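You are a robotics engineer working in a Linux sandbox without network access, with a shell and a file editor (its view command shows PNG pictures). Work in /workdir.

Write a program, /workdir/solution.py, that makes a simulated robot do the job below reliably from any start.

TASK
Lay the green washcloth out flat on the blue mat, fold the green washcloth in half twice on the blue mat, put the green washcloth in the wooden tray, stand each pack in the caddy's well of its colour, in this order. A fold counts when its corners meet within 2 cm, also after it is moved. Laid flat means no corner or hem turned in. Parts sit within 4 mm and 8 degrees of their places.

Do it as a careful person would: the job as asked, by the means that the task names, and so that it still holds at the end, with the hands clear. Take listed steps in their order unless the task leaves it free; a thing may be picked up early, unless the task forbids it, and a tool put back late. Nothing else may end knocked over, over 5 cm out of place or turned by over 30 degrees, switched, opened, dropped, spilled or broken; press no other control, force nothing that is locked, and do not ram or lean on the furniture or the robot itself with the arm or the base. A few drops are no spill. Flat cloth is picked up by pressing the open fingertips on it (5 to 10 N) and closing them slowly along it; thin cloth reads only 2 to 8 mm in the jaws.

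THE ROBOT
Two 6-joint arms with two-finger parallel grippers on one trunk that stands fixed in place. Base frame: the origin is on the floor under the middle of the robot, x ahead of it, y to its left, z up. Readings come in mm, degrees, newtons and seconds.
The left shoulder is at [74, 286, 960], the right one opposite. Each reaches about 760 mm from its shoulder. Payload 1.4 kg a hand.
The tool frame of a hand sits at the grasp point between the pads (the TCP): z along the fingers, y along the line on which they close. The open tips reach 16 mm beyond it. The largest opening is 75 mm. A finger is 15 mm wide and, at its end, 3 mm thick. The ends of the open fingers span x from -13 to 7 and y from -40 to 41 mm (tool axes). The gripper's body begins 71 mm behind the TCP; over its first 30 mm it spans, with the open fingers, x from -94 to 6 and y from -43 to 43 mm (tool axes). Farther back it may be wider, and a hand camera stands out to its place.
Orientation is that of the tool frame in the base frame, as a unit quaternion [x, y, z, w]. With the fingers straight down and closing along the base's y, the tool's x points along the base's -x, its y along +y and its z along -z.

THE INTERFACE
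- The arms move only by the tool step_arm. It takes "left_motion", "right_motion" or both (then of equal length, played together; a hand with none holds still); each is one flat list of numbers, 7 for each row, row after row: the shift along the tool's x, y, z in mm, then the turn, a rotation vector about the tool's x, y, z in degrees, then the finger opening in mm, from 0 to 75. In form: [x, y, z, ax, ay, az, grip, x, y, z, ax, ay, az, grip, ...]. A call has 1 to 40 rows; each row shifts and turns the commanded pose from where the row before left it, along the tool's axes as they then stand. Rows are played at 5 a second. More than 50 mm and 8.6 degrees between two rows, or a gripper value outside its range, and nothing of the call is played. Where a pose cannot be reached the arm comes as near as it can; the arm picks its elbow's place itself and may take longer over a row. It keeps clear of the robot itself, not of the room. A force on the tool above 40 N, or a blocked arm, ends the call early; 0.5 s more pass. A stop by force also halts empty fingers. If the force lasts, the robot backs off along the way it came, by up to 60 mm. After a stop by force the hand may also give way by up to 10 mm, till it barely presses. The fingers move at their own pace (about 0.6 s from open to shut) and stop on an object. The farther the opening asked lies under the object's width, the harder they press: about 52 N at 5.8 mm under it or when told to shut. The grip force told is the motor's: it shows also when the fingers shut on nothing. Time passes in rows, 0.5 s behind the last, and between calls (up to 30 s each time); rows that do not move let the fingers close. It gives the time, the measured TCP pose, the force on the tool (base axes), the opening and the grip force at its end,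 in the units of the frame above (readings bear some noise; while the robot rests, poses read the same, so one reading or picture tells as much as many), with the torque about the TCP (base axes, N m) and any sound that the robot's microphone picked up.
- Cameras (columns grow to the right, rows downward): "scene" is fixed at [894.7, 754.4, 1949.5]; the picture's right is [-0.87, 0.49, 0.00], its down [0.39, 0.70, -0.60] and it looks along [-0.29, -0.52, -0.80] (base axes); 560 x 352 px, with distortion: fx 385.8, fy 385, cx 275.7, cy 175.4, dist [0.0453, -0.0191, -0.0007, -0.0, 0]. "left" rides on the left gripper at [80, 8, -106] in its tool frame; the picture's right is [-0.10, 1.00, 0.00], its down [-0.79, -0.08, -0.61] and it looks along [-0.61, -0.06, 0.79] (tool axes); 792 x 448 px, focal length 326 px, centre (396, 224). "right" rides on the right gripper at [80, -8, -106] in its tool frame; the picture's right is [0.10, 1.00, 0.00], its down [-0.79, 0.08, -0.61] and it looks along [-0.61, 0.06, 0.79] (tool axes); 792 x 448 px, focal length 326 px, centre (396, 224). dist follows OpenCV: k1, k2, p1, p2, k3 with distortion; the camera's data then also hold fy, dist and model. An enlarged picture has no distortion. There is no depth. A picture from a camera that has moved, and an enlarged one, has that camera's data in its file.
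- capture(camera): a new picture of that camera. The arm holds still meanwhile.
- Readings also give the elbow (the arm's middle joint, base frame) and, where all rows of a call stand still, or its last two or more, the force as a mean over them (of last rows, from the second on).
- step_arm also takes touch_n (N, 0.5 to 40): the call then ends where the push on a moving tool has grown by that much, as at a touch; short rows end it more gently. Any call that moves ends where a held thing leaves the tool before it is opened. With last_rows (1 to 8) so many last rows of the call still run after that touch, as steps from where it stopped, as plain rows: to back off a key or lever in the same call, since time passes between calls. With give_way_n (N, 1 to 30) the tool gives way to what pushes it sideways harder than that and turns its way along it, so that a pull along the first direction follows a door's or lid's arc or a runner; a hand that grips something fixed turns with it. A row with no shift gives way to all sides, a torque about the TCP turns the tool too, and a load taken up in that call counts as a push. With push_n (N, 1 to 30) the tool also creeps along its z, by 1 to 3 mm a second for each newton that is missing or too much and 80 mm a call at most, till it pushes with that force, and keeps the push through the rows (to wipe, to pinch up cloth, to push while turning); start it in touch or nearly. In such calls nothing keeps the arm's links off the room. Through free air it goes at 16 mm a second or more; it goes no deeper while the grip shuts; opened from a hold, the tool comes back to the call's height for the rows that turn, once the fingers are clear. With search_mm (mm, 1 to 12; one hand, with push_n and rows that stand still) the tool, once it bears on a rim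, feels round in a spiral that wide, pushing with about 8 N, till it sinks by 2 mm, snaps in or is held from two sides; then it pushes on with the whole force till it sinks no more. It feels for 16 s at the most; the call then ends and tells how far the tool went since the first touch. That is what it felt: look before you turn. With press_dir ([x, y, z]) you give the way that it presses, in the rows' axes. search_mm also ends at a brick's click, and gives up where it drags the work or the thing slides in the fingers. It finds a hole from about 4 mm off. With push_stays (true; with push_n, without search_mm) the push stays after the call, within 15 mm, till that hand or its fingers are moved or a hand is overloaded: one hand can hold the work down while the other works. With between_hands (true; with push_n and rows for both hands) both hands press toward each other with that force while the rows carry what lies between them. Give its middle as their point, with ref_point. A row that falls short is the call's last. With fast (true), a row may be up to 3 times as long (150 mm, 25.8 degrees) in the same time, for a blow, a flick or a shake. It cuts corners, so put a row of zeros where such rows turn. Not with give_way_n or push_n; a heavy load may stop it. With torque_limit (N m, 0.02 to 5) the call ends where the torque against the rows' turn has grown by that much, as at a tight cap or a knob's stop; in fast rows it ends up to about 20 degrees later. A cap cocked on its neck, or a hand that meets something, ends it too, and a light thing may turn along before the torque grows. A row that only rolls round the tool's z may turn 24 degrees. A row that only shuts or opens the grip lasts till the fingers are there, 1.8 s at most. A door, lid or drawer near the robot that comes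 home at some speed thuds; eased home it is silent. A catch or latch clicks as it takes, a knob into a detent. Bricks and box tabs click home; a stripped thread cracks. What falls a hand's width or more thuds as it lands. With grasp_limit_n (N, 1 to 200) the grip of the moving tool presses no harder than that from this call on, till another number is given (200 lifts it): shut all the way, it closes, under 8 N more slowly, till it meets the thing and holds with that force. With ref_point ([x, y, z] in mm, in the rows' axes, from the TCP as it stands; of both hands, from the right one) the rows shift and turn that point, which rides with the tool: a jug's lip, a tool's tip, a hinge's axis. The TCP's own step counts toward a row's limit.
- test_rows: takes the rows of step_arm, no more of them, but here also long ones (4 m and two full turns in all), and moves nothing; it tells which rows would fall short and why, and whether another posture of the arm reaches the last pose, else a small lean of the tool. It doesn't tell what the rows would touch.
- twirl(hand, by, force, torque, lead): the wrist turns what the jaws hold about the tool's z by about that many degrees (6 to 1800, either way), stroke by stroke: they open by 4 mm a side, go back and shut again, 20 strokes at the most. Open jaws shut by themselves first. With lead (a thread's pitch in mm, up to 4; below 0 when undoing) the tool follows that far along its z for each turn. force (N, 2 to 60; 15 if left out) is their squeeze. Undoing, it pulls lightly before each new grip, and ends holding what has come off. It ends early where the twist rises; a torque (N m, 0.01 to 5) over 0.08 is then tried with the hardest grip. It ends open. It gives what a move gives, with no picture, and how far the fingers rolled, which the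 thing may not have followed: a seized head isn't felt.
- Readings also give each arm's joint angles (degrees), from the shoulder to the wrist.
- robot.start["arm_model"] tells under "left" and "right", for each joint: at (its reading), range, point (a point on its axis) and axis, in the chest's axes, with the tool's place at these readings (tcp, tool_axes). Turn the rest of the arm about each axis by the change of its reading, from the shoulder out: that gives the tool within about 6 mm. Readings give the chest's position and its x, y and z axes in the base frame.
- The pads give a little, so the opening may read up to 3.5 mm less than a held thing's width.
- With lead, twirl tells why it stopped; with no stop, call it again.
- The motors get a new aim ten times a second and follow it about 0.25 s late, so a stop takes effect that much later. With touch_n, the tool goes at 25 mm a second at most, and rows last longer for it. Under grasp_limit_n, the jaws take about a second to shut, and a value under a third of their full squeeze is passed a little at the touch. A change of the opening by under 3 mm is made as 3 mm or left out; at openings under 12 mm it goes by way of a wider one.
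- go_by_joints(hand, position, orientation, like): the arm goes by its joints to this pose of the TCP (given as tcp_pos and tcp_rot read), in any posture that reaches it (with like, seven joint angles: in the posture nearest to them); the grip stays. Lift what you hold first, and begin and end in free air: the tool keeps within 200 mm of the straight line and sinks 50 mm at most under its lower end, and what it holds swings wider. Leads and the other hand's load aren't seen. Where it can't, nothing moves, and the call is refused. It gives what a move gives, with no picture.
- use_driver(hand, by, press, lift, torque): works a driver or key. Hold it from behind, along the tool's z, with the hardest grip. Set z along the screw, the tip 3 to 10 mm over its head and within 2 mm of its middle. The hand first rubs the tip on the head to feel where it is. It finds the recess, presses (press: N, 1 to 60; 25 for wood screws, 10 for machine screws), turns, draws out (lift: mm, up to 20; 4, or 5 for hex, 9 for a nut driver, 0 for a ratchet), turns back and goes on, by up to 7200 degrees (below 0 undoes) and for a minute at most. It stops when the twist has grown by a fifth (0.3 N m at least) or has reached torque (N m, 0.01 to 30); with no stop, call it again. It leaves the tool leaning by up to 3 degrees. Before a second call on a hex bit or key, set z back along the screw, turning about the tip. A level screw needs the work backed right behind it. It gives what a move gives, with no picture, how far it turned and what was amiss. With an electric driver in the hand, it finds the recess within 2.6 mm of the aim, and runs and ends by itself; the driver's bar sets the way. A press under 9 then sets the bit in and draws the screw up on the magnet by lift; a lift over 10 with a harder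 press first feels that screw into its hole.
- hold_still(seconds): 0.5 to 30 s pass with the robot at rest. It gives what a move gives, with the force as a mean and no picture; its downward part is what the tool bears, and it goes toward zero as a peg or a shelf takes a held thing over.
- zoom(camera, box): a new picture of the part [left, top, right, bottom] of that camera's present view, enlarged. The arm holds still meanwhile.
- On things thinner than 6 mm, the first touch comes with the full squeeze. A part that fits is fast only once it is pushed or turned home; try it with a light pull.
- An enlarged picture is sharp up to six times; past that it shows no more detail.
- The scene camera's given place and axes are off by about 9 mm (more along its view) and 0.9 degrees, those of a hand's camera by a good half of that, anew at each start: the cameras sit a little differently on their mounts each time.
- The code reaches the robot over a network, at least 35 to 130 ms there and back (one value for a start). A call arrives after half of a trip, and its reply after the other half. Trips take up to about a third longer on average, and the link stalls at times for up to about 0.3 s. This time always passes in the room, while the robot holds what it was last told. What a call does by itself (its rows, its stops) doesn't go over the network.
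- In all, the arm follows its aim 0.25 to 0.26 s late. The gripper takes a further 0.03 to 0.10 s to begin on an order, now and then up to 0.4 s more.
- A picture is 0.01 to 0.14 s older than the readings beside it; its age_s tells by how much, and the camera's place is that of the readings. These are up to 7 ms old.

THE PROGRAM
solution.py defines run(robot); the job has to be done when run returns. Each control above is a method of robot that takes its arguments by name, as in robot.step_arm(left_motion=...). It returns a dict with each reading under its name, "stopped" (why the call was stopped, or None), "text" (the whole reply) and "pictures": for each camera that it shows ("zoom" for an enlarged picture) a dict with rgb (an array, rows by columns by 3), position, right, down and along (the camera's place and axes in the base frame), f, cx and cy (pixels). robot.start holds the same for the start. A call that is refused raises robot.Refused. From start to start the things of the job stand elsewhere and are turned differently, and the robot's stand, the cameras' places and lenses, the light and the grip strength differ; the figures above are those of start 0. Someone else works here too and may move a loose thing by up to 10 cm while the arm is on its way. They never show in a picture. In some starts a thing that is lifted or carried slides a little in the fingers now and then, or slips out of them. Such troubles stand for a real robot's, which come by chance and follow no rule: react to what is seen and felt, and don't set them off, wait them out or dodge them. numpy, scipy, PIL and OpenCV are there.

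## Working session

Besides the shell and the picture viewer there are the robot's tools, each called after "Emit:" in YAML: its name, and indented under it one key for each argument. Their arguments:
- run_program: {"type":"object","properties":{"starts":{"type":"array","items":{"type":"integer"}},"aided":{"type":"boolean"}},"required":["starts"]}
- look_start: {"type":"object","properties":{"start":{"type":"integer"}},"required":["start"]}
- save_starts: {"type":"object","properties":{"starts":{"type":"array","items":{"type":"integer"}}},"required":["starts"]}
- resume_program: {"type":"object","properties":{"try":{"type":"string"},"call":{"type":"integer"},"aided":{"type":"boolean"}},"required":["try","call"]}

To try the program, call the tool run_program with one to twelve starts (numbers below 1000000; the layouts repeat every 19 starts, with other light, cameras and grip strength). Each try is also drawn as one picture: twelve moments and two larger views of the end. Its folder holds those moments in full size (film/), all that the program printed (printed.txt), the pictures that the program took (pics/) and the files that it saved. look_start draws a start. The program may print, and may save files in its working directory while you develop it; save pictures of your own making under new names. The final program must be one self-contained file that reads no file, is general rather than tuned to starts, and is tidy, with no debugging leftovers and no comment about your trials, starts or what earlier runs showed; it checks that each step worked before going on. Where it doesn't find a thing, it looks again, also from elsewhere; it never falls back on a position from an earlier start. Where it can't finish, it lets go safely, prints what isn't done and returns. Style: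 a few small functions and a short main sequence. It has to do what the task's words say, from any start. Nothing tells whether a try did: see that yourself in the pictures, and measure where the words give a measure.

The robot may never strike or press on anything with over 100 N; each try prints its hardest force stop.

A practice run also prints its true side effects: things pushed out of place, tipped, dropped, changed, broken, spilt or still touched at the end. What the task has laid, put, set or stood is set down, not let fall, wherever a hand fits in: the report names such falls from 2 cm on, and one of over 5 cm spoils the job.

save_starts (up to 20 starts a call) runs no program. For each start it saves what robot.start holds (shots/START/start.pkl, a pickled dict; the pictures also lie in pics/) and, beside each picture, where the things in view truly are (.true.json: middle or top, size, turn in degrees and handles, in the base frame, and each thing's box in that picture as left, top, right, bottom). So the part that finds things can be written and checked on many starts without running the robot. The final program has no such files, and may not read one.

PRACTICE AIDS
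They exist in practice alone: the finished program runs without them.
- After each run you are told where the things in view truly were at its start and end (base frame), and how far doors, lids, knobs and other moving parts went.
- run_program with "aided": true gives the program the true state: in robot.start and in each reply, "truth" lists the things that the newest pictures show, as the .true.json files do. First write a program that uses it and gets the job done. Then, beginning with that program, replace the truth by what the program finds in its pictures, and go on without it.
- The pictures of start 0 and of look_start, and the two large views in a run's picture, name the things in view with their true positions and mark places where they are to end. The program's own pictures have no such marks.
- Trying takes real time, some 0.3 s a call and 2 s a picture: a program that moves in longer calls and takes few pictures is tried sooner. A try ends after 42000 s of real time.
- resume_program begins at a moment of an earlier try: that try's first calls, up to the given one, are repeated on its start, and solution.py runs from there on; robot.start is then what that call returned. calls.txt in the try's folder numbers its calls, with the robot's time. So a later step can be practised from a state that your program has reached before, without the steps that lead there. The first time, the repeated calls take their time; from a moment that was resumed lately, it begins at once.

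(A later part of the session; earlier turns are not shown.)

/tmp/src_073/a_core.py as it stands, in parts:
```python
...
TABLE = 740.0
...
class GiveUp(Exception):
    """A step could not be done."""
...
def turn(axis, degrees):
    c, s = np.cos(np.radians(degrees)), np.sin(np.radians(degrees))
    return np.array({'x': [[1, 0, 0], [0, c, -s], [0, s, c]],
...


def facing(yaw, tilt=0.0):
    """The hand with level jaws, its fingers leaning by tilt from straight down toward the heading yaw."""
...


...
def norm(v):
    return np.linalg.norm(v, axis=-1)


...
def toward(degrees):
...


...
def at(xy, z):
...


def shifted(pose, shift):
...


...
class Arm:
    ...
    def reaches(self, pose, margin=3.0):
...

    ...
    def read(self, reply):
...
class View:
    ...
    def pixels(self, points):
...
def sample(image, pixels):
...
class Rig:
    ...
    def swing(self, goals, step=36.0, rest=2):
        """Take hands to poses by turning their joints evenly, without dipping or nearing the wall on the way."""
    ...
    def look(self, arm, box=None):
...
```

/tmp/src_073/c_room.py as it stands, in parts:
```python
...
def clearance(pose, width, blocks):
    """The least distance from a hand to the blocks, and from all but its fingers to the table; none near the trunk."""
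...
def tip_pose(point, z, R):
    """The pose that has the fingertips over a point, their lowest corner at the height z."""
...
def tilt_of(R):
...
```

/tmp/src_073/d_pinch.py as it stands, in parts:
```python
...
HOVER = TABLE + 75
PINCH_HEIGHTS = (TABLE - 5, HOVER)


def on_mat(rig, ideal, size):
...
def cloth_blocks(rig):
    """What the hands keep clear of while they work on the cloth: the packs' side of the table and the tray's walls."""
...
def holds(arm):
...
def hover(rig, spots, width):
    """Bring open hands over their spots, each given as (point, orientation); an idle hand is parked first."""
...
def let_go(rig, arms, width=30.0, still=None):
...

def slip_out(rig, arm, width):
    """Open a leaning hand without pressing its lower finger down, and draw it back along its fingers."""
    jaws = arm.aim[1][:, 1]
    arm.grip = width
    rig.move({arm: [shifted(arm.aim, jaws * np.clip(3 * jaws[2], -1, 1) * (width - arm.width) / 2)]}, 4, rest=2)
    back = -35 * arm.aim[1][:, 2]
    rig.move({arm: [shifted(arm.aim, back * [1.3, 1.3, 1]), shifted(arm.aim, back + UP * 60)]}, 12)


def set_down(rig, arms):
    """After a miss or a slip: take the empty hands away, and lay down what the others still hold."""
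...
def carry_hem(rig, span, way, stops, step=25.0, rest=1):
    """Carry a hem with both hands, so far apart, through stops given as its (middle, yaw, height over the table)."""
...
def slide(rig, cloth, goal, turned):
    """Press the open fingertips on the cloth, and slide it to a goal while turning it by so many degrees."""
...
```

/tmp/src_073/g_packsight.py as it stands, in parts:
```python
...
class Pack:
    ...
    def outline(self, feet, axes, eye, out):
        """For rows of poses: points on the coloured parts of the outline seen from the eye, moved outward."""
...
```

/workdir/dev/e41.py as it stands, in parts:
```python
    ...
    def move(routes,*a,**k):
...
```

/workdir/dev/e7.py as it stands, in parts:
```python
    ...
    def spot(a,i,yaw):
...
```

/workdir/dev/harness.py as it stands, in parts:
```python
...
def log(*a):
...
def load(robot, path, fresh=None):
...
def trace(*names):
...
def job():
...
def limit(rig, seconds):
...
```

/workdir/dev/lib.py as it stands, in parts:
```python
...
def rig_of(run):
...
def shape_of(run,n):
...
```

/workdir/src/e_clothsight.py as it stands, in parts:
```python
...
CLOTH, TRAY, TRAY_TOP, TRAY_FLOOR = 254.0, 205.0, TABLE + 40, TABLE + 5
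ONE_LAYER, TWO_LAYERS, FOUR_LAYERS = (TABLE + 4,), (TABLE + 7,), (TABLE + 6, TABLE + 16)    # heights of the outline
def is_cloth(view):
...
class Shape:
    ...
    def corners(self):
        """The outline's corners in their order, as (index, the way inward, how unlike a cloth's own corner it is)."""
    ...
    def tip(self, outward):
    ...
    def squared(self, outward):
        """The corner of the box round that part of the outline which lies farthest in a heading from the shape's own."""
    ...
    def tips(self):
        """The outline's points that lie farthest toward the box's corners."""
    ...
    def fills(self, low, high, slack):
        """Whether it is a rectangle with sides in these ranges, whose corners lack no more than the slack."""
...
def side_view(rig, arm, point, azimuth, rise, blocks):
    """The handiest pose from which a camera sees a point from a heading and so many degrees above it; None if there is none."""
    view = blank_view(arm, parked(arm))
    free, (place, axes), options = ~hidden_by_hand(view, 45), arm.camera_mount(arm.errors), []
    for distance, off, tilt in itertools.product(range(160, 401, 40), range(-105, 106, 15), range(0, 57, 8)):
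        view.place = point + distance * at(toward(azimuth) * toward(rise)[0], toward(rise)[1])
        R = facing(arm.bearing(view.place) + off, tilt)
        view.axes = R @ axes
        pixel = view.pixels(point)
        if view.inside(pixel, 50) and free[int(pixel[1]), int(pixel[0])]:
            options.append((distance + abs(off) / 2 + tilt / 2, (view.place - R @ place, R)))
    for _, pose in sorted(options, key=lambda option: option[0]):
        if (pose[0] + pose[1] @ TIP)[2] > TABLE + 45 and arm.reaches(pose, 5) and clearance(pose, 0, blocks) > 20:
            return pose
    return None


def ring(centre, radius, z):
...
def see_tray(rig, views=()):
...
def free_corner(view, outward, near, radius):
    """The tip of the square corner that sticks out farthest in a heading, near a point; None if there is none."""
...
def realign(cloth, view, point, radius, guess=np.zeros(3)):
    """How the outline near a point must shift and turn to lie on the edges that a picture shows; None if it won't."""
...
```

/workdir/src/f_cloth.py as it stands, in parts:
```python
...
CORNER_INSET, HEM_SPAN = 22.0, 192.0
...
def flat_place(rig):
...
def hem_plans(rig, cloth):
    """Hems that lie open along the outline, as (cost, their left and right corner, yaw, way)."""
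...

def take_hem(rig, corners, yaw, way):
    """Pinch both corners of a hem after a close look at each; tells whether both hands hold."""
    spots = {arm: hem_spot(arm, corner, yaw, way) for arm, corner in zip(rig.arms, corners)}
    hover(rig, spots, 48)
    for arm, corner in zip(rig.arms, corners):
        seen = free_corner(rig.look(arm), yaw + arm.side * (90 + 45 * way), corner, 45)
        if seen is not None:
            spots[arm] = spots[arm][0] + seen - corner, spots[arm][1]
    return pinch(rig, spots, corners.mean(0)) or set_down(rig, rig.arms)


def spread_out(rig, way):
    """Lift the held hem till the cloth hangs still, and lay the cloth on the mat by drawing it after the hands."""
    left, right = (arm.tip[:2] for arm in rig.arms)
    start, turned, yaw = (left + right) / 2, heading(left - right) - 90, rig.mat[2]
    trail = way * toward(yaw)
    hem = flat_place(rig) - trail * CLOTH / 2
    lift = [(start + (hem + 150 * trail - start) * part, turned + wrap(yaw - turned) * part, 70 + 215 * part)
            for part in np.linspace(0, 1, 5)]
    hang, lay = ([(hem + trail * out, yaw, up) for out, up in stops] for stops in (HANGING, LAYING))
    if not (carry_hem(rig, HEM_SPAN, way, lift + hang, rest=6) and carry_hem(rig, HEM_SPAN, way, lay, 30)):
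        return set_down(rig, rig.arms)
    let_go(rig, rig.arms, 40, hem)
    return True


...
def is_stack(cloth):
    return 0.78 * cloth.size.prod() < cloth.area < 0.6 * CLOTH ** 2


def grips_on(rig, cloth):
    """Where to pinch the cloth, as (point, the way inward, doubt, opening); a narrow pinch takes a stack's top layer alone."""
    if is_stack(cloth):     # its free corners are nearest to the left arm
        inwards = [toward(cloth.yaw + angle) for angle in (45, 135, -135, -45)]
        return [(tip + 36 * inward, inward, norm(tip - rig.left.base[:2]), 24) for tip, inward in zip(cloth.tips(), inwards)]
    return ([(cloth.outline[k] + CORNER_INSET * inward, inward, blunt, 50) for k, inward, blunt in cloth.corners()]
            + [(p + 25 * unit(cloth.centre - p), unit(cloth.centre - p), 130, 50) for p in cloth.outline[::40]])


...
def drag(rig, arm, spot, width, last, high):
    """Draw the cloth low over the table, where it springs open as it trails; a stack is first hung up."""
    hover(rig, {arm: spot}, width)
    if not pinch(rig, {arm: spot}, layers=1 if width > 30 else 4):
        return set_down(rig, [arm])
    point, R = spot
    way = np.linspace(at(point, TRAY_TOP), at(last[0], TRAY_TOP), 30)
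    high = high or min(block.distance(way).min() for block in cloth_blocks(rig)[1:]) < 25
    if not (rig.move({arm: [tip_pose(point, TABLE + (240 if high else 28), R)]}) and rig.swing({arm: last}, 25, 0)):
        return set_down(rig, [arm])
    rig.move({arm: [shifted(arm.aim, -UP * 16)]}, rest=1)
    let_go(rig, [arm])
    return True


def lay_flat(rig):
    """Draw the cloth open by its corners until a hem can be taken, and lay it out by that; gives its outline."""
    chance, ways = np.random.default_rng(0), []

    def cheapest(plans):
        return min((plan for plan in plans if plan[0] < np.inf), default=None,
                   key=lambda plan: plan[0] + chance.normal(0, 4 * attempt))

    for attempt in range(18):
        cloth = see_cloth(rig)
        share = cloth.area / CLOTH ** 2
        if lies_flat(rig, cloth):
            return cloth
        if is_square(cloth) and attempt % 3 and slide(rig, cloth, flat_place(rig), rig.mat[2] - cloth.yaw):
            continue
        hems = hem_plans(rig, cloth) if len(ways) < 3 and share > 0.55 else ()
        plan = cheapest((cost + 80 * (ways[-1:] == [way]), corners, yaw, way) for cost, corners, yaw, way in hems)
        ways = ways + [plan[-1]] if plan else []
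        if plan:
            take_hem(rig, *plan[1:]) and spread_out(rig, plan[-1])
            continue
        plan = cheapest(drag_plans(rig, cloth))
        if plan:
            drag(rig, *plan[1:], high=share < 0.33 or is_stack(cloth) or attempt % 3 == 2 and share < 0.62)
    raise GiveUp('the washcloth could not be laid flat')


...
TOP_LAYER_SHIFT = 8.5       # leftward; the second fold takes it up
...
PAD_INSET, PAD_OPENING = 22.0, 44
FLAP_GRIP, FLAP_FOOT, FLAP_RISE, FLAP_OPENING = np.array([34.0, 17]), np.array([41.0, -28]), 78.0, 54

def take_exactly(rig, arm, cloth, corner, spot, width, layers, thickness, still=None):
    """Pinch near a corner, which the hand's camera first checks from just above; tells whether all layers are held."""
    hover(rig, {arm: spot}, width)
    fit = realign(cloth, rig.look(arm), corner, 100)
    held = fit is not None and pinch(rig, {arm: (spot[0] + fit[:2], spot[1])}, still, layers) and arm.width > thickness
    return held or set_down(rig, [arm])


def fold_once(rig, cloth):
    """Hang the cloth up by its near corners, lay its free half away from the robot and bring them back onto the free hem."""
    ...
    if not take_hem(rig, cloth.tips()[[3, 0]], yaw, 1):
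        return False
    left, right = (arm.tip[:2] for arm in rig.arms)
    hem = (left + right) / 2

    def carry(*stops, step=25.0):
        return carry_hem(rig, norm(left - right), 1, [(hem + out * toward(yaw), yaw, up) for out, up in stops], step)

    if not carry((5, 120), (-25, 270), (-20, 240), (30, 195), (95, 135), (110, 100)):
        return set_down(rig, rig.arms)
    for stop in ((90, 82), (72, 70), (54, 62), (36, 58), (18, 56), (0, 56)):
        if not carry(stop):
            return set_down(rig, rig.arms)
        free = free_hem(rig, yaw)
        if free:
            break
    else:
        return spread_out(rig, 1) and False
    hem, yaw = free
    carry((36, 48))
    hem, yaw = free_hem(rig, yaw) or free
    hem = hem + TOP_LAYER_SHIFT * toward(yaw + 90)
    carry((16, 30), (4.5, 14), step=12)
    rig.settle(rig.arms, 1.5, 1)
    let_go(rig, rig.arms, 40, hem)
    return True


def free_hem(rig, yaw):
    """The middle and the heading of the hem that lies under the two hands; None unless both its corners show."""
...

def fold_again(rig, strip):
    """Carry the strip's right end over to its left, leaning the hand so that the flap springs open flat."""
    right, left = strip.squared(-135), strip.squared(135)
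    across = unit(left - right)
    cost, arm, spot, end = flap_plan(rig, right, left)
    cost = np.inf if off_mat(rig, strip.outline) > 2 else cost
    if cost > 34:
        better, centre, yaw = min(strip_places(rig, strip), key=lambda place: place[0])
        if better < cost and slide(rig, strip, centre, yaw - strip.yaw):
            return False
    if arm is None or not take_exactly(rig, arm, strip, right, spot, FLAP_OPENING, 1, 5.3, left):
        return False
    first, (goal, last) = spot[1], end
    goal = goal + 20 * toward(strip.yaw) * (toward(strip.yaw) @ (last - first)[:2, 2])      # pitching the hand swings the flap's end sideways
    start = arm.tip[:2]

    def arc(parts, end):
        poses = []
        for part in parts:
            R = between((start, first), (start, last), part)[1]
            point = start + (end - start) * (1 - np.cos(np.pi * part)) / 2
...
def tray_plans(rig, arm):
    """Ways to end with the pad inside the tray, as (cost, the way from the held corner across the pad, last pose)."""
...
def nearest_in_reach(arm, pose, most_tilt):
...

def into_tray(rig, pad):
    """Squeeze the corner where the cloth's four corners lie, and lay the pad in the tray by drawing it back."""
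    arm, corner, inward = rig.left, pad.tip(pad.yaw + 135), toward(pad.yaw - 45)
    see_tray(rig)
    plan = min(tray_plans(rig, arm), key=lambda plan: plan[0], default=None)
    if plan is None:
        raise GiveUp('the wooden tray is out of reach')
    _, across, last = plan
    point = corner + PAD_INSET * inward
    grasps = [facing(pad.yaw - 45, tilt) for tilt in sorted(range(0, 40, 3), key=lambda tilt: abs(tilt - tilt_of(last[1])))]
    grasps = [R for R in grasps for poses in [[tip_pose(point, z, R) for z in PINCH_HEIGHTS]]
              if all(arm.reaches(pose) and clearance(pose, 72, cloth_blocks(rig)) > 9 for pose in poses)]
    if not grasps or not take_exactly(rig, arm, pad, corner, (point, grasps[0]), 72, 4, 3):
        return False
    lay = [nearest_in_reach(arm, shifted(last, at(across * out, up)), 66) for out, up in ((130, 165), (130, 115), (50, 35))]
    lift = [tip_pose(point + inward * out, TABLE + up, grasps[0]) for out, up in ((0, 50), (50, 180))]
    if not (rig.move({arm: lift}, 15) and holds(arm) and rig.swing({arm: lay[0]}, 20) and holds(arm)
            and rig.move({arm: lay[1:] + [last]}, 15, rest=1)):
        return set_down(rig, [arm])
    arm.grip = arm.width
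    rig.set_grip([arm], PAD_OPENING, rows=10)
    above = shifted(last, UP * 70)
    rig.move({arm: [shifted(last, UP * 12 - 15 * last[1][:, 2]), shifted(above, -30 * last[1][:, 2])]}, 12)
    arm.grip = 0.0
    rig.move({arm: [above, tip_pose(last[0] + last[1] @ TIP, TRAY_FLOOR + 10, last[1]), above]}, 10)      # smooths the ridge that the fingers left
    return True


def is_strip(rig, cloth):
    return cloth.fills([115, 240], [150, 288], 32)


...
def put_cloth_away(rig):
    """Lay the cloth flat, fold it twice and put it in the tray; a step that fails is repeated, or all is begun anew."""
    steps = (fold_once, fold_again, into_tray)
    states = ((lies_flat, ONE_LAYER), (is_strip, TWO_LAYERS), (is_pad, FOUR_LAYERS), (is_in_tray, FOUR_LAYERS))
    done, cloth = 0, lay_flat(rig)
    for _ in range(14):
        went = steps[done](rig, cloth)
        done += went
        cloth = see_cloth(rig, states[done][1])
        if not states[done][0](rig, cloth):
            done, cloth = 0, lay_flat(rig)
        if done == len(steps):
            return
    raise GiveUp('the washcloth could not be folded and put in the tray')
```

```bash
cd /workdir
cat > /tmp/v.py <<'E'
exec(open('/workdir/dev/lib.py').read())
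import re
for run in sorted(glob.glob('runs/076_*')):
    L=open(run+'/log.txt').read().split('\n'); k=[i for i,l in enumerate(L) if l.startswith('CHECKPOINT into_tray')][0]
    n=int([l for l in L[:k] if l.startswith('SEE')][-1].split()[1]); s,C=shape_of(run,n); R=turn('z',s.yaw-45)[:2,:2]; m=C.mean(0)
    print(run[9:],'tip',((s.tip(s.yaw+135)-m)@R).round(),'squared',((s.squared(135)-m)@R).round(),'true',((C-m)@R).round().astype(int).tolist(),[l[-24:] for l in L[k:] if l.startswith('realign')][0],[l.split()[2] for l in L[k:] if l.startswith('ST lifted')][0])
seen=set()
for run in sorted(glob.glob('runs/0[4-7]*')):
    if not os.path.exists(run+'/sh_01.pkl') or not os.path.exists(run+'/ck_lay_flat1.pkl') or run.split('_')[1] in seen: continue
    seen.add(run.split('_')[1]); rig=rig_of(run); s,C=shape_of(run,1); hull=cv2.contourArea(cv2.convexHull(s.outline.astype(np.float32)))
    print(run[9:],'a %.2f solid %.2f fill %.2f'%(s.area/CLOTH**2,s.area/hull,s.area/s.size.prod()),[round(p[0]) if p[0]<1e9 else 'inf' for p in hem_plans(rig,s)],end=' | ')
print()
for run in ('runs/075_start7','runs/075_start12','runs/075_start4'):
    rig=rig_of(run)
    for f in sorted(glob.glob(run+'/sh_*'))[-9:]:
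        s,C=shape_of(run,int(f[-6:-4])); hull=cv2.contourArea(cv2.convexHull(s.outline.astype(np.float32)))
        print(run[9:],f[-6:-4],'a %.2f solid %.2f fill %.2f'%(s.area/CLOTH**2,s.area/hull,s.area/s.size.prod()),[round(p[0]) if p[0]<1e9 else 'inf' for p in hem_plans(rig,s)],end=' | ')
E
python3 /tmp/v.py
```

```text
start12 tip [-0. 14.] squared [-9.  8.] true [[2, -1], [4, -1], [-6, 8], [0, -6]] 0) -> [-5.0, -8.1, -0.2] w9.1
start14 tip [-4. -2.] squared [-6. -2.] true [[-1, 3], [4, -1], [1, 0], [-4, -2]] 00) -> [2.8, -5.5, -0.6] w8.6
start16 tip [-5.  1.] squared [-8. -1.] true [[3, 1], [5, -9], [-3, 5], [-5, 3]] 0) -> [-6.8, -13.8, 3.8] w10.5
start18 tip [ 5. 10.] squared [-4.  3.] true [[-1, 5], [0, -4], [3, -4], [-3, 3]] 100) -> [-5.0, 1.3, 1.4] w10.9
start3 tip [-4.  4.] squared [-6.  3.] true [[-1, -3], [0, -4], [4, 4], [-3, 2]] 00) -> [-2.2, -0.2, 1.9] w9.4
start4 tip [-15.  -5.] squared [-26.  -8.] true [[25, 31], [1, -28], [-8, -2], [-18, -2]] 100) -> [1.8, -0.7, 0.1] w12.2
start7 tip [-3.  0.] squared [-6.  2.] true [[1, 7], [3, -6], [-1, 2], [-3, -3]] 100) -> [2.6, -3.9, 0.4] w9.2
start9 tip [-7. -5.] squared [-13.  -1.] true [[-8, -4], [-5, -4], [15, 0], [-2, 8]] 00) -> [-0.4, -2.4, 0.4] w7.9
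start11 a 0.50 solid 0.91 fill 0.75 [] | start2 a 0.48 solid 0.92 fill 0.69 [] | start3 a 0.50 solid 0.92 fill 0.73 [] | start1 a 0.55 solid 0.91 fill 0.68 [] | start13 a 0.50 solid 0.91 fill 0.74 [] | start4 a 0.57 solid 0.92 fill 0.70 ['inf'] | start15 a 0.51 solid 0.92 fill 0.74 [] | start18 a 0.51 solid 0.93 fill 0.76 [] | start5 a 0.51 solid 0.93 fill 0.72 [] | start10 a 0.52 solid 0.93 fill 0.74 [] | start17 a 0.63 solid 0.95 fill 0.71 [103] | start7 a 0.49 solid 0.92 fill 0.73 [] | start8 a 0.58 solid 0.92 fill 0.71 [] | start0 a 0.47 solid 0.92 fill 0.72 [] | start12 a 0.43 solid 0.91 fill 0.67 [] | start14 a 0.53 solid 0.90 fill 0.68 [] | start6 a 0.40 solid 0.90 fill 0.67 [] | start9 a 0.56 solid 0.90 fill 0.71 [] | start16 a 0.50 solid 0.91 fill 0.73 [] | 
start7 12 a 0.54 solid 0.91 fill 0.62 ['inf', 'inf'] | start7 13 a 0.50 solid 0.89 fill 0.59 [] | start7 14 a 0.48 solid 0.86 fill 0.64 [] | start7 15 a 0.50 solid 0.84 fill 0.54 [] | start7 16 a 0.50 solid 0.85 fill 0.56 [108, 'inf'] | start7 17 a 0.52 solid 0.83 fill 0.59 [85] | start7 18 a 0.60 solid 0.91 fill 0.66 [80] | start7 19 a 0.51 solid 0.84 fill 0.54 [] | start7 20 a 0.49 solid 0.87 fill 0.54 [] | start12 12 a 0.37 solid 0.92 fill 0.79 [] | start12 13 a 0.37 solid 0.92 fill 0.78 [] | start12 14 a 0.43 solid 0.90 fill 0.69 [] | start12 15 a 0.43 solid 0.91 fill 0.70 [] | start12 16 a 0.46 solid 0.87 fill 0.65 [] | start12 17 a 0.29 solid 0.89 fill 0.68 [] | start12 18 a 0.44 solid 0.90 fill 0.68 [] | start12 19 a 0.44 solid 0.93 fill 0.70 [] | start12 20 a 0.45 solid 0.90 fill 0.76 [133] | start4 10 a 0.50 solid 0.96 fill 0.93 [40, 75] | start4 11 a 0.26 solid 0.98 fill 0.94 [] | start4 12 a 0.27 solid 0.96 fill 0.89 [] | start4 13 a 0.31 solid 0.97 fill 0.88 [] | start4 14 a 0.31 solid 0.98 fill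 0.90 [] | start4 15 a 0.33 solid 0.97 fill 0.89 [] | start4 16 a 0.29 solid 0.95 fill 0.88 [] | start4 17 a 0.46 solid 0.90 fill 0.75 [] | start4 18 a 0.43 solid 0.90 fill 0.75 [] | 
```

```bash
cd /workdir && cp -r src /tmp/src_076 && python3 - <<'E'
import re
def sub(f,a,b):
    s=open(f).read(); assert s.count(a)==1,(f,a,s.count(a)); open(f,'w').write(s.replace(a,b))
F='src/f_cloth.py'; D='src/d_pinch.py'
s=open(F).read()
i,j=s.index("    if not carry((5, 120), (-25, 270)"),s.index("    hem = hem + TOP_LAYER_SHIFT")
s=s[:i]+'''    carry((5, 120))
    for stops in ([(-25, 265), (-20, 235), (25, 200), (70, 135)], [(48, 120)]) * 4:     # a corner may turn under as it lands
        if not carry(*stops):
            return set_down(rig, rig.arms)
        free = free_hem(rig, yaw)
        if free:
            break
    else:
        return spread_out(rig, HEM_SPAN, 1) and False
    for stops in ([(70, 100), (50, 72)], [(36, 48)]):
        hem, yaw = free
        carry(*stops)
        free = free_hem(rig, yaw) or free
    hem, yaw = free
'''+s[j:]
open(F,'w').write(s)
sub(F,"def spread_out(rig, way):","def spread_out(rig, span, way):")
sub(F,"carry_hem(rig, HEM_SPAN, way, lift + hang, rest=6) and carry_hem(rig, HEM_SPAN, way, lay, 30)","carry_hem(rig, span, way, lift + hang, rest=6) and carry_hem(rig, span, way, lay, 30)")
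sub(F,"def take_hem(rig, corners, yaw, way):","def take_hem(rig, corners, yaw, way, stacked=False):")
sub(F,'''    hover(rig, spots, 48)
    for arm, corner in zip(rig.arms, corners):
        seen = free_corner(rig.look(arm), yaw + arm.side * (90 + 45 * way), corner, 45)
        if seen is not None:
            spots[arm] = spots[arm][0] + seen - corner, spots[arm][1]
    return pinch(rig, spots, corners.mean(0)) or set_down(rig, rig.arms)
''','''    hover(rig, spots, NARROW if stacked else 48)
    for arm, corner in zip(rig.arms, corners):
        seen = free_corner(rig.look(arm), yaw + arm.side * (90 + 45 * way), corner, 45)
        shift = (0 if seen is None else seen - corner) + stacked * (5 * way * toward(yaw) - 18 * arm.side * toward(yaw + 90))
        spots[arm] = spots[arm][0] + shift, spots[arm][1]
    return (pinch_top if stacked else pinch)(rig, spots, corners.mean(0)) or set_down(rig, rig.arms)
''')
sub(F,"inward, norm(tip - rig.left.base[:2]), 24) for","inward, 0.3 * norm(tip - rig.left.base[:2]), NARROW) for")
sub(F,"    if not pinch(rig, {arm: spot}, layers=1 if width > 30 else 4):","    if not (pinch_top if width == NARROW else pinch)(rig, {arm: spot}):")
sub(F,"return 0.78 * cloth.size.prod() < cloth.area < 0.6 * CLOTH ** 2","return 0.8 * cloth.size.prod() < cloth.area < 0.6 * CLOTH ** 2")
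sub(F,'''        hems = hem_plans(rig, cloth) if len(ways) < 3 and share > 0.55 else ()
        plan = cheapest((cost + 80 * (ways[-1:] == [way]), corners, yaw, way) for cost, corners, yaw, way in hems)
        ways = ways + [plan[-1]] if plan else []
        if plan:
            take_hem(rig, *plan[1:]) and spread_out(rig, plan[-1])
            continue
''','''        hems = list(hem_plans(rig, cloth)) if len(ways) < 4 and share > 0.44 else []
        plan = cheapest((cost + 80 * (ways[-1:] == [way]), corners, yaw, way) for cost, corners, yaw, way in hems)
        stacked = share < 0.6
        if plan:
            ways.append(plan[-1])
            take_hem(rig, *plan[1:], stacked) and spread_out(rig, HEM_SPAN - 18 * stacked, plan[-1])
            continue
        if hems and stacked and attempt and slide(rig, cloth, flat_place(rig), -min((hem[2] for hem in hems), key=abs)):
            ways.append(0)
            continue
        ways = []
''')
sub(F,"for attempt in range(18):","for attempt in range(24):")
sub(F,"    return cloth.fills([115, 240], [150, 288], 32)","    return cloth.fills([115, 240], [150, 288], 32) and cloth.area > 0.488 * CLOTH ** 2")
sub(F,'''def take_exactly(rig, arm, cloth, corner, spot, width, layers, thickness, still=None):
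    """Pinch near a corner, which the hand's camera first checks from just above; tells whether all layers are held."""
    hover(rig, {arm: spot}, width)
    fit = realign(cloth, rig.look(arm), corner, 100)
    held = fit is not None and pinch(rig, {arm: (spot[0] + fit[:2], spot[1])}, still, layers) and arm.width > thickness
    return held or set_down(rig, [arm])


''','')
sub(F,'''    if arm is None or not take_exactly(rig, arm, strip, right, spot, FLAP_OPENING, 1, 5.3, left):
        return False
''','''    if arm is None or not take_flap(rig, arm, strip, spot):
        return False
''')
sub(F,'''def fold_again(rig, strip):''','''def take_flap(rig, arm, strip, spot):
    """Pinch the strip's right end after a close look at it; tells whether both its layers are held."""
    hover(rig, {arm: spot}, FLAP_OPENING)
    fit = realign(strip, rig.look(arm), strip.squared(-135), 100)
    held = fit is not None and pinch(rig, {arm: (spot[0] + fit[:2], spot[1])}, strip.centre) and arm.width > ONE_HELD
    return held or set_down(rig, [arm])


def fold_again(rig, strip):''')
s=open(F).read()
i,j=s.index("def into_tray(rig, pad):"),s.index("            and rig.move({arm: lay[1:]")
s=s[:i]+'''def take_pad(rig, arm, pad, tilt):
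    """Squeeze the corner where the cloth's four corners lie and lift it; tells whether all of them came along."""
    inward, corner = toward(pad.yaw - 45), pad.squared(135)
    corner = corner + inward * ((pad.tip(pad.yaw + 135) - corner) @ inward)
    point = corner + PAD_INSET * inward
    grasps = (facing(pad.yaw - 45, lean) for lean in sorted(range(0, 40, 3), key=lambda lean: abs(lean - tilt)))
    R = next((R for R in grasps for poses in [[tip_pose(point, z, R) for z in PINCH_HEIGHTS]]
              if all(arm.reaches(pose) and clearance(pose, 75, cloth_blocks(rig)) > 9 for pose in poses)), None)
    if R is None:
        return False
    hover(rig, {arm: (point, R)}, 75)
    fit = realign(pad, rig.look(arm), corner, 100)
    if fit is None or norm(fit[:2]) > 20 or not pinch(rig, {arm: (point, R)}, layers=4):
        return set_down(rig, [arm])
    rig.move({arm: [tip_pose(point, TABLE + 50, R)]}, 15, rest=1)
    view = rig.look(arm)
    if not holds(arm) or sample(is_cloth(view), view.pixels(ring(corner + 14 * inward, 8, ONE_LAYER[0]))).mean() > 0.3:
        rig.move({arm: [tip_pose(point, TABLE + 5, R)]}, 10)
        let_go(rig, [arm], PAD_OPENING)
        return False
    return rig.move({arm: [tip_pose(point + 50 * inward, TABLE + 180, R)]}, 15)


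def into_tray(rig, pad):
    """Carry the pad by its four corners, and lay it in the tray by drawing it back."""
    arm = rig.left
    see_tray(rig)
    plan = min(tray_plans(rig, arm), key=lambda plan: plan[0], default=None)
    if plan is None:
        raise GiveUp('the wooden tray is out of reach')
    _, across, last = plan
    if not take_pad(rig, arm, pad, tilt_of(last[1])):
        return False
    lay = [nearest_in_reach(arm, shifted(last, at(across * out, up)), 66) for out, up in ((130, 165), (130, 115), (50, 35))]
    if not (holds(arm) and rig.swing({arm: lay[0]}, 20) and holds(arm)
'''+s[j:]
s=s.replace("for _ in range(14):","for _ in range(24):")
open(F,'w').write(s)
sub(D,"PINCH_HEIGHTS = (TABLE - 5, HOVER)\n","PINCH_HEIGHTS = (TABLE - 5, HOVER)\nNARROW, ONE_HELD = 30, 5.3      # an opening that takes only a stack's top layer, and the most that one layer reads\n")
sub(D,'''def slip_out(''','''def pinch_top(rig, spots, still=None):
    """Pinch a stack's top layer alone, wider where a hand misses it and narrower where it catches more."""
    widths, arms = dict.fromkeys(spots, NARROW), list(spots)
    for change in (5, 4, 3, 3, 0):
        pinch(rig, spots, still, 3)
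        spots = {arm: spot for arm, spot in spots.items() if not holds(arm) or arm.width > ONE_HELD}
        if not spots or not change:
            return all(holds(arm) for arm in arms)
        for arm in spots:
            widths[arm] += -change if holds(arm) else change
            let_go(rig, [arm], widths[arm], still)


def slip_out(''')
E
cat > dev/e44.py <<'E'
# recovery tests: load a checkpoint (JOB: run, ck, call), then lay_flat
exec(open('/workdir/dev/e25.py').read()); trace('pinch_top','spread_out')
_pinch=pinch
def pinch(rig,spots,*a,**k):
    w={arm:arm.grip for arm in spots}; r=_pinch(rig,spots,*a,**k); log('PINCH',[(arm.name[0],w[arm],arm.width) for arm in spots]); return r
def run(robot):
    J=job(); path='/workdir/runs/%s/ck_%s.pkl'%(J['run'],J['ck']); rig,_=load(robot,path,J.get('call')); limit(rig,J['limit'])
    try:
        lay_flat(rig); log('FLAT')
    except Exception as e:
        log(traceback.format_exc()); print('EXC',e)
E
dev/build.sh dev/e44.py; python3 dev/undef.py;  echo '[{"run":"076_start16","call":175,"ck":"into_tray1","limit":1000},{"run":"076_start14","call":247,"ck":"into_tray1","limit":1000}]' > dev/queue.json; cat dev/sum.sh
```

```text
built
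undefined: set()
unused: ['side_view']
#!/bin/bash
# short story of runs: dev/sum.sh runs/037*
for r in "$@"; do echo "== $r $(grep '^  #' $r/log.txt | tail -1 | awk '{print $1,$2}')"; grep -v "^  #\|^TRUE\|^CHECK\|^watch_well\|^HELD\|^  wells\|^STOCK\|^move_pack.*True\|^realign.*\]$\|^free_hem\|^free_corner\|^pinch.*True\|^MAT\|^    lay_flat\|^fold_.*True\|^into_tray.*True\|^Traceback\|^  File\|^    [^fi]\|^    if\|^$" $r/log.txt | sed -e 's/ views / v/; s/\[\[.*\]\] //; s/(S([^)]*))//' | cut -c1-${W:-130}; grep -h "stopped in\|short\|leant" $r/log.txt | grep -v "step_arm 13 .*held thing" | sed -e "s/ l:.*w[0-9][0-9.]* / /; s/ r:.*w[0-9][0-9.]* / /" | cut -c1-150; done
```

Emit:
resume_program:
  try: "runs/076_start16"
  call: 175
  aided: true

```text
start 16: the program ran to its end; ended at 559 s after 102 calls; force stops 0; side effects: none; picture: runs/081_start16/film.png
truly, at the start (base frame, mm): green washcloth middle [380.0, 353.0, 755.0], its own corners [[462.0, 366.0, 768.0], [461.0, 292.0, 743.0], [399.0, 230.0, 744.0], [268.0, 425.0, 744.0]], 46% lying open; blue mat top [478.0, 0.0, 741.0], turned -90.0 degrees; towel basket top [656.0, 335.0, 745.0], turned -91.0 degrees; baby shampoo bottle middle [414.0, -330.0, 795.0], turned 126.0 degrees; hair rinse bottle middle [488.0, -473.0, 790.0], turned -93.0 degrees; curl spray can middle [316.0, -247.0, 792.0], turned 177.0 degrees; hair butter jar middle [385.0, -432.0, 767.0], turned 98.0 degrees; scalp oil bottle middle [385.0, -230.0, 775.0], turned -68.0 degrees; hair foam bottle middle [333.0, -312.0, 782.0], turned 85.0 degrees; white hair wash caddy middle [538.0, -310.0, 755.0], turned -90.0 degrees
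truly, at the end (base frame, mm): green washcloth middle [421.0, 11.0, 744.0], its own corners [[292.0, 140.0, 745.0], [548.0, 139.0, 744.0], [546.0, -119.0, 747.0], [293.0, -117.0, 746.0]], 100% lying open; blue mat top [478.0, 0.0, 741.0], turned -90.0 degrees; towel basket top [656.0, 335.0, 745.0], turned -91.0 degrees; baby shampoo bottle middle [414.0, -330.0, 795.0], turned 126.0 degrees; hair rinse bottle middle [488.0, -473.0, 790.0], turned -93.0 degrees; curl spray can middle [316.0, -247.0, 792.0], turned 177.0 degrees; hair butter jar middle [385.0, -432.0, 767.0], turned 98.0 degrees; scalp oil bottle middle [385.0, -230.0, 775.0], turned -68.0 degrees; hair foam bottle middle [333.0, -312.0, 782.0], turned 85.0 degrees; white hair wash caddy middle [538.0, -310.0, 755.0], turned -90.0 degrees
```

```bash
cd /workdir && grep -hE '^(SEE|PINCH|drag|slide|take_hem|spread|FLAT|Trace|.*Error)' runs/081*/log.txt | cut -c1-130; python3 dev/mont.py /tmp/a.png 6 0.6 runs/081*/t_*.png
```

```text
SEE 1 S([647.4, 335.2] [141.3, 149.1] yaw -6.5 a 0.30 u 0) views 3 lack 10.7 fill 0.926 [[586, 285], [582, 291], [570, 281], [573,
PINCH [('l', 30, 4.1)]
drag (left ([599.0, 297.9] R(39,18)) 30 ([319.5, 32.0, 784.0] R(43,0))) -> True
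SEE 2 S([457.0, 94.6] [155.7, 357.1] yaw -44.4 a 0.51 u 0) views 2 lack 113.0 fill 0.594 [[605, 203], [504, 67], [290, 20], [514, 
PINCH [('l', 50, 5.8)]
drag (left ([586.9, 187.7] R(29,18)) 50 ([579.2, -85.0, 784.2] R(-16,42))) -> True
SEE 3 S([485.5, 29.2] [140.7, 365.2] yaw 43.9 a 0.49 u 0) views 2 lack 62.4 fill 0.617 [[599, -109], [448, -32], [355, 162], [492,
PINCH [('l', 50, 3.7)]
drag (left ([584.6, -98.3] R(-47,42)) 50 ([319.5, -58.0, 784.0] R(-92,0))) -> True
SEE 4 S([437.3, -24.8] [249.8, 188.9] yaw -19.2 a 0.45 u 0) views 2 lack 106.3 fill 0.614 [[298, -53], [492, -131], [452, 77], [52
slide (S([437.3, -24.8] [249.8, 188.9] yaw -19.2 a 0.45 u 0) [417.0, 10.0] -73.53) -> True
SEE 5 S([420.5, -6.6] [176.0, 245.0] yaw -0.1 a 0.45 u 0) views 2 lack 81.2 fill 0.672 [[344, 113], [352, -98], [516, 36], [376, -
PINCH [('l', 30, 4.1), ('r', 30, 3.7)]
take_hem ([[339.1, 113.0], [367.4, -128.1]] 6.71 1 True) -> True
spread_out (174.00 1) -> True
SEE 6 S([411.6, 4.7] [263.0, 261.2] yaw -1.1 a 1.04 u 0) views 3 lack 6.6 fill 0.973 [[283, 142], [539, 141], [537, -117], [284, -
FLAT
```

View /tmp/a.png

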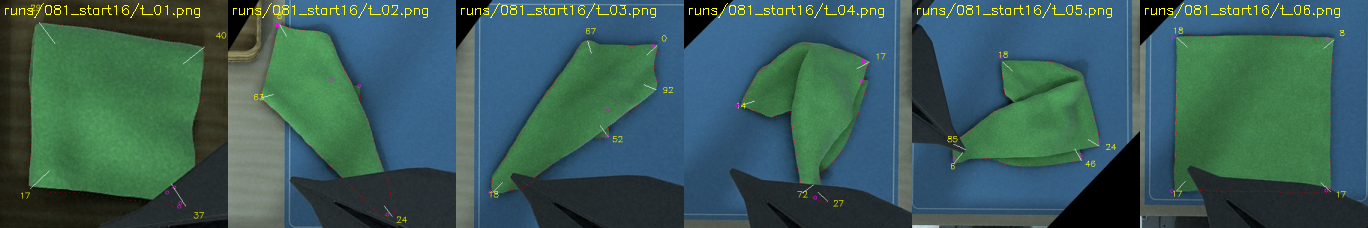

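```bash
cd /workdir && python3 - <<'E'
def sub(f,a,b):
    s=open(f).read(); assert s.count(a)==1,(f,a,s.count(a)); open(f,'w').write(s.replace(a,b))
F='src/f_cloth.py'
sub(F,'''        return [(tip + 36 * inward, inward, 0.3 * norm(tip - rig.left.base[:2]), NARROW) for tip, inward in zip(cloth.tips(), inwards)]
''','''        width = NARROW if cloth.area > 0.4 * CLOTH ** 2 else 40
        return [(tip + 40 * inward, inward, 0.3 * norm(tip - rig.left.base[:2]), width) for tip, inward in zip(cloth.tips(), inwards)]
''')
sub('src/e_clothsight.py',"[2] > TABLE + 45 and","[2] > TABLE + 60 and")
E
cat > dev/e45.py <<'E'
# cycles with recovery and the corner data set
exec(open('/workdir/dev/e40.py').read()); trace('pinch_top','spread_out','take_pad','take_flap')
_pinch=pinch
def pinch(rig,spots,*a,**k):
    w={arm:arm.grip for arm in spots}; r=_pinch(rig,spots,*a,**k); log('PINCH',[(arm.name[0],w[arm],arm.width) for arm in spots]); return r
E
dev/build.sh dev/e45.py; python3 -c "
import json; json.dump([dict(limit=1500,cycles=3,mat=[(90,35),(45,35),(0,40),(0,80),(-45,35),(-90,35)],tray=[(135,55),(90,50),(45,55),(0,55),(0,80),(-45,55),(-90,50),(-135,55)])]*4,open('dev/queue.json','w'))"
```

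```text
built
```

Emit:
run_program:
  starts: [4,14,12,9]
  aided: true

```text
start 4: the program ran to its end; ended at 968 s after 443 calls; force stops 0; side effects: none; picture: runs/082_start4/film.png
truly, at the start (base frame, mm): green washcloth middle [311.0, 382.0, 754.0], its own corners [[390.0, 372.0, 749.0], [376.0, 309.0, 745.0], [231.0, 248.0, 743.0], [214.0, 500.0, 743.0]], 53% lying open; blue mat top [428.0, 0.0, 741.0], turned -90.0 degrees; towel basket top [646.0, 323.0, 745.0], turned -84.0 degrees; baby shampoo bottle middle [354.0, -324.0, 795.0], turned 28.0 degrees; hair rinse bottle middle [363.0, -250.0, 790.0], turned 83.0 degrees; curl spray can middle [242.0, -270.0, 792.0], turned 23.0 degrees; hair butter jar middle [413.0, -450.0, 767.0], turned 179.0 degrees; scalp oil bottle middle [248.0, -325.0, 775.0], turned -3.0 degrees; hair foam bottle middle [249.0, -433.0, 782.0], turned 61.0 degrees; white hair wash caddy middle [488.0, -310.0, 755.0], turned -90.0 degrees; wooden tray middle [646.0, 323.0, 760.0], turned -84.0 degrees
truly, at the end (base frame, mm): green washcloth middle [386.0, 71.0, 753.0], its own corners [[327.0, 137.0, 751.0], [325.0, 132.0, 744.0], [333.0, 132.0, 768.0], [328.0, 137.0, 759.0]], 26% lying open; blue mat top [428.0, 0.0, 741.0], turned -90.0 degrees; towel basket top [646.0, 323.0, 745.0], turned -84.0 degrees; baby shampoo bottle middle [354.0, -324.0, 795.0], turned 28.0 degrees; hair rinse bottle middle [363.0, -250.0, 790.0], turned 83.0 degrees; curl spray can middle [242.0, -270.0, 792.0], turned 23.0 degrees; hair butter jar middle [413.0, -450.0, 767.0], turned 179.0 degrees; scalp oil bottle middle [248.0, -325.0, 775.0], turned -3.0 degrees; hair foam bottle middle [249.0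, -433.0, 782.0], turned 61.0 degrees; wooden tray middle [646.0, 323.0, 760.0], turned -84.0 degrees; white hair wash caddy middle [488.0, -310.0, 755.0], turned -90.0 degrees
EXC time limit

start 14: the program ran to its end; ended at 893 s after 395 calls; force stops 0; side effects: wash towel is still touched; picture: runs/082_start14/film.png
truly, at the start (base frame, mm): green washcloth middle [460.0, 364.0, 755.0], its own corners [[539.0, 356.0, 746.0], [523.0, 292.0, 745.0], [381.0, 232.0, 743.0], [373.0, 481.0, 743.0]], 51% lying open; blue mat top [528.0, 0.0, 741.0], turned -90.0 degrees; towel basket top [735.0, 336.0, 745.0], turned -90.0 degrees; baby shampoo bottle middle [432.0, -367.0, 795.0], turned 134.0 degrees; hair rinse bottle middle [328.0, -250.0, 790.0], turned 162.0 degrees; curl spray can middle [328.0, -404.0, 792.0], turned 132.0 degrees; hair butter jar middle [384.0, -467.0, 767.0], turned 10.0 degrees; scalp oil bottle middle [412.0, -236.0, 775.0], turned -150.0 degrees; hair foam bottle middle [364.0, -343.0, 782.0], turned 71.0 degrees; white hair wash caddy middle [588.0, -310.0, 755.0], turned -90.0 degrees
truly, at the end (base frame, mm): green washcloth middle [510.0, -10.0, 750.0], its own corners [[507.0, -41.0, 755.0], [417.0, -151.0, 752.0], [617.0, -76.0, 744.0], [538.0, 165.0, 748.0]], 52% lying open; blue mat top [528.0, 0.0, 741.0], turned -90.0 degrees; towel basket top [735.0, 336.0, 745.0], turned -90.0 degrees; baby shampoo bottle middle [432.0, -367.0, 795.0], turned 134.0 degrees; hair rinse bottle middle [328.0, -250.0, 790.0], turned 162.0 degrees; curl spray can middle [328.0, -404.0, 792.0], turned 132.0 degrees; hair butter jar middle [384.0, -467.0, 767.0], turned 10.0 degrees; hair foam bottle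 middle [364.0, -343.0, 782.0], turned 71.0 degrees; white hair wash caddy middle [588.0, -310.0, 755.0], turned -90.0 degrees; wooden tray middle [735.0, 336.0, 760.0], turned -90.0 degrees
EXC time limit

start 12: the program ran to its end; ended at 925 s after 415 calls; force stops 0; side effects: wash towel is still touched; picture: runs/082_start12/film.png
truly, at the start (base frame, mm): green washcloth middle [384.0, 308.0, 757.0], its own corners [[472.0, 336.0, 752.0], [465.0, 249.0, 743.0], [446.0, 216.0, 756.0], [267.0, 372.0, 749.0]], 40% lying open; blue mat top [478.0, -50.0, 741.0], turned -90.0 degrees; towel basket top [685.0, 274.0, 745.0], turned -113.0 degrees; baby shampoo bottle middle [338.0, -337.0, 795.0], turned -120.0 degrees; hair rinse bottle middle [298.0, -413.0, 790.0], turned 119.0 degrees; curl spray can middle [398.0, -412.0, 792.0], turned -117.0 degrees; hair butter jar middle [367.0, -525.0, 767.0], turned 151.0 degrees; scalp oil bottle middle [333.0, -276.0, 775.0], turned 106.0 degrees; hair foam bottle middle [527.0, -518.0, 782.0], turned 109.0 degrees; white hair wash caddy middle [538.0, -360.0, 755.0], turned -90.0 degrees
truly, at the end (base frame, mm): green washcloth middle [468.0, -82.0, 753.0], its own corners [[349.0, -150.0, 753.0], [515.0, -88.0, 754.0], [466.0, 51.0, 747.0], [552.0, -153.0, 745.0]], 42% lying open; blue mat top [478.0, -50.0, 741.0], turned -90.0 degrees; towel basket top [685.0, 274.0, 745.0], turned -113.0 degrees; baby shampoo bottle middle [338.0, -337.0, 795.0], turned -120.0 degrees; hair rinse bottle middle [298.0, -413.0, 790.0], turned 119.0 degrees; curl spray can middle [398.0, -412.0, 792.0], turned -117.0 degrees; hair butter jar middle [367.0, -525.0, 767.0], turned 151.0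 degrees; scalp oil bottle middle [333.0, -276.0, 775.0], turned 106.0 degrees; hair foam bottle middle [527.0, -518.0, 782.0], turned 109.0 degrees; wooden tray middle [685.0, 274.0, 760.0], turned -113.0 degrees; yellow toddler t-shirt middle [497.0, 592.0, 760.0], its own corners (two of the hem, then the upper outer ends) [[452.0, 613.0, 741.0], [484.0, 609.0, 742.0], [435.0, 622.0, 743.0], [527.0, 538.0, 741.0]], the middle of its top edge [504.0, 661.0, 742.0], 28% lying open; white hair wash caddy middle [538.0, -360.0, 755.0], turned -90.0 degrees
EXC time limit

start 9: the program ran to its end; ended at 888 s after 446 calls; force stops 0; side effects: wash towel is still touched; picture: runs/082_start9/film.png
truly, at the start (base frame, mm): green washcloth middle [489.0, 192.0, 754.0], its own corners [[566.0, 170.0, 747.0], [550.0, 104.0, 743.0], [408.0, 71.0, 743.0], [411.0, 319.0, 744.0]], 52% lying open; blue mat top [578.0, -150.0, 741.0], turned -90.0 degrees; towel basket top [755.0, 177.0, 745.0], turned -114.0 degrees; baby shampoo bottle middle [409.0, -637.0, 795.0], turned 147.0 degrees; hair rinse bottle middle [527.0, -533.0, 790.0], turned -137.0 degrees; curl spray can middle [450.0, -504.0, 792.0], turned -86.0 degrees; hair butter jar middle [479.0, -626.0, 767.0], turned -103.0 degrees; scalp oil bottle middle [505.0, -476.0, 775.0], turned 17.0 degrees; hair foam bottle middle [430.0, -416.0, 782.0], turned 100.0 degrees
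truly, at the end (base frame, mm): green washcloth middle [497.0, -175.0, 758.0], its own corners [[411.0, -179.0, 757.0], [500.0, -86.0, 744.0], [514.0, -158.0, 743.0], [588.0, -185.0, 759.0]], 27% lying open; blue mat top [578.0, -150.0, 741.0], turned -90.0 degrees; towel basket top [753.0, 176.0, 745.0], turned -114.0 degrees; baby shampoo bottle middle [409.0, -637.0, 795.0], turned 147.0 degrees; hair rinse bottle middle [527.0, -533.0, 790.0], turned -137.0 degrees; curl spray can middle [450.0, -504.0, 792.0], turned -86.0 degrees; hair butter jar middle [479.0, -626.0, 767.0], turned -103.0 degrees; scalp oil bottle middle [505.0, -476.0, 775.0], turned 17.0 degrees; hair foam bottle middle [430.0, -416.0, 782.0], turned 100.0 degrees; white hair wash caddy middle [638.0, -460.0, 755.0], turned -90.0 degrees; yellow toddler t-shirt middle [597.0, 491.0, 760.0], its own corners (two of the hem, then the upper outer ends) [[552.0, 513.0, 741.0], [584.0, 509.0, 742.0], [535.0, 522.0, 743.0], [627.0, 438.0, 741.0]], the middle of its top edge [604.0, 561.0, 742.0], 28% lying open
EXC time limit
```

```bash
cd /workdir && cat > dev/story.py <<'E'
# one line per see: outcome and the action after it
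import sys,glob,re
for run in sorted(r for p in sys.argv[1:] for r in glob.glob('runs/'+p)):
    out=[]
    for l in open(run+'/log.txt'):
        w=l.split()
        if l.startswith('SEE'): out.append('%s:%s'%(w[1],re.search(r' a (\S+)',l)[1].lstrip('0'))+(' sp%s'%w[-1] if w[-2]=='spread' and int(w[-1])<70 else ''))
        elif l.startswith('CYCLE'): out.append('\n  CYCLE')
        elif l.startswith('PINCH'): out.append('('+' '.join('%s%.0f>%.1f'%p for p in eval(l[6:].replace('np.float64','')))+')')
        elif l.startswith('free_hem'): out.append('h-' if 'None' in l.split('->')[1] else 'h+')
        elif re.match(r'(drag|slide|spread_out|fold_once|fold_again|into_tray) ',l): out.append(w[0].upper()+('' if 'True' in w[-1] else '!'))
        elif re.match(r'\w*(Error|GiveUp)',l): out.append(l.strip()[:60])
        elif 'stopped in' in l and 'held thing' not in l or 'short' in l: out.append('[STOP %s]'%w[0])
    print(run[5:],' '.join(out))
E
python3 dev/story.py '082*'
```

```text
082_start12 
  CYCLE 1:.43 (l50>2.8) DRAG 2:.84 (l48>3.8 r48>4.2) SPREAD_OUT 3:.99 (l48>5.2 r48>3.8) h- h- h+ h+ h+ FOLD_ONCE 4:.51 (l54>6.3) FOLD_AGAIN 5:.25 sp21 (l75>8.4) INTO_TRAY 6:.28 sp14 
  CYCLE 7:.32 sp14 (l40>11.5) DRAG 8:.23 (l50>4.5) DRAG 9:.48 (r50>3.5) DRAG 10:.44 (r50>3.8) DRAG 11:.44 (l50>7.0) DRAG 12:.41 (r50>3.8) DRAG 13:.54 (l50>3.5) DRAG 14:.57 (r50>3.8) DRAG 15:.55 SLIDE 16:.54 (l30>3.5 r30>3.5) SPREAD_OUT! 17:.50 (r50>4.2) RuntimeError: time limit
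082_start14 
  CYCLE 1:.54 (r50>7.4) DRAG 2:.84 (l48>3.8 r48>3.8) SPREAD_OUT 3:.99 (l48>3.8 r48>3.5) h- h+ h+ h+ FOLD_ONCE 4:.45 5:.46 (l30>0.0 r30>3.5) (l35>7.7) (l31>7.0) (l28>2.6) SPREAD_OUT 6:.62 (l48>4.5 r48>4.5) SPREAD_OUT 7:.62 (l48>7.0 r48>4.8) SPREAD_OUT 8:.63 (l48>6.7 r48>3.5) SPREAD_OUT 9:.67 (l50>3.5) DRAG 10:.52 (l50>7.4) DRAG 11:.44 (l50>6.7) DRAG 12:.43 (r50>3.5) DRAG 13:.47 (l50>8.0) DRAG 14:.23 (r50>8.6) DRAG 15:.26 (l50>3.5) DRAG 16:.53 SLIDE 17:.50 RuntimeError: time limit
082_start4 
  CYCLE 1:.57 (l50>8.0) DRAG 2:.77 (l48>3.8 r48>3.2) SPREAD_OUT 3:.98 (l48>3.8 r48>4.8) h+ h+ h+ FOLD_ONCE 4:.50 (l54>6.4) FOLD_AGAIN 5:.25 sp9 (l75>7.4) INTO_TRAY 6:.27 sp11 7:.31 sp11 (l40>3.8) DRAG 8:.43 (l50>4.5) DRAG 9:.44 [STOP #218] (r50>4.8) [STOP #227] DRAG! 10:.43 (l50>5.1) DRAG 11:.38 (r50>3.8) DRAG 12:.49 (l50>6.7) DRAG 13:.33 (r50>4.5) DRAG! 14:.36 (l50>3.8) DRAG 15:.48 SLIDE 16:.48 SLIDE 17:.48 SLIDE 18:.48 (l30>3.5 r30>3.5) SPREAD_OUT 19:1.01 (l48>3.8 r48>3.8) h+ h+ h+ FOLD_ONCE 20:.50 (l54>6.4) FOLD_AGAIN 21:.24 sp8 RuntimeError: time limit
082_start9 
  CYCLE 1:.56 (r50>4.0) DRAG 2:.86 (l48>3.3 r48>4.6) SPREAD_OUT 3:1.02 (l48>3.6 r48>3.6) h- h+ h+ h+ FOLD_ONCE 4:.49 SLIDE FOLD_AGAIN! 5:.49 6:.50 (l30>3.6 r30>3.6) SPREAD_OUT 7:.66 (l48>3.6 r48>3.3) SPREAD_OUT 8:1.00 (l48>4.0 r48>4.0) h- h+ h+ h+ FOLD_ONCE 9:.52 SLIDE FOLD_AGAIN! 10:.52 (r54>7.6) FOLD_AGAIN 11:.26 sp12 (l75>8.2) INTO_TRAY 12:.25 sp11 
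  CYCLE 13:.30 sp11 (l40>5.3) DRAG! 14:.32 sp55 (r40>8.6) DRAG 15:.32 sp63 (r50>8.2) DRAG 16:.36 (l50>10.2) DRAG 17:.32 (r50>3.0) DRAG 18:.58 SLIDE 19:.59 [STOP #394] (l30>0.0 r30>4.0) (l35>4.0) SPREAD_OUT! 20:.39 (r50>0.7) DRAG! 21:.40 (r50>5.0) RuntimeError: time limit
```

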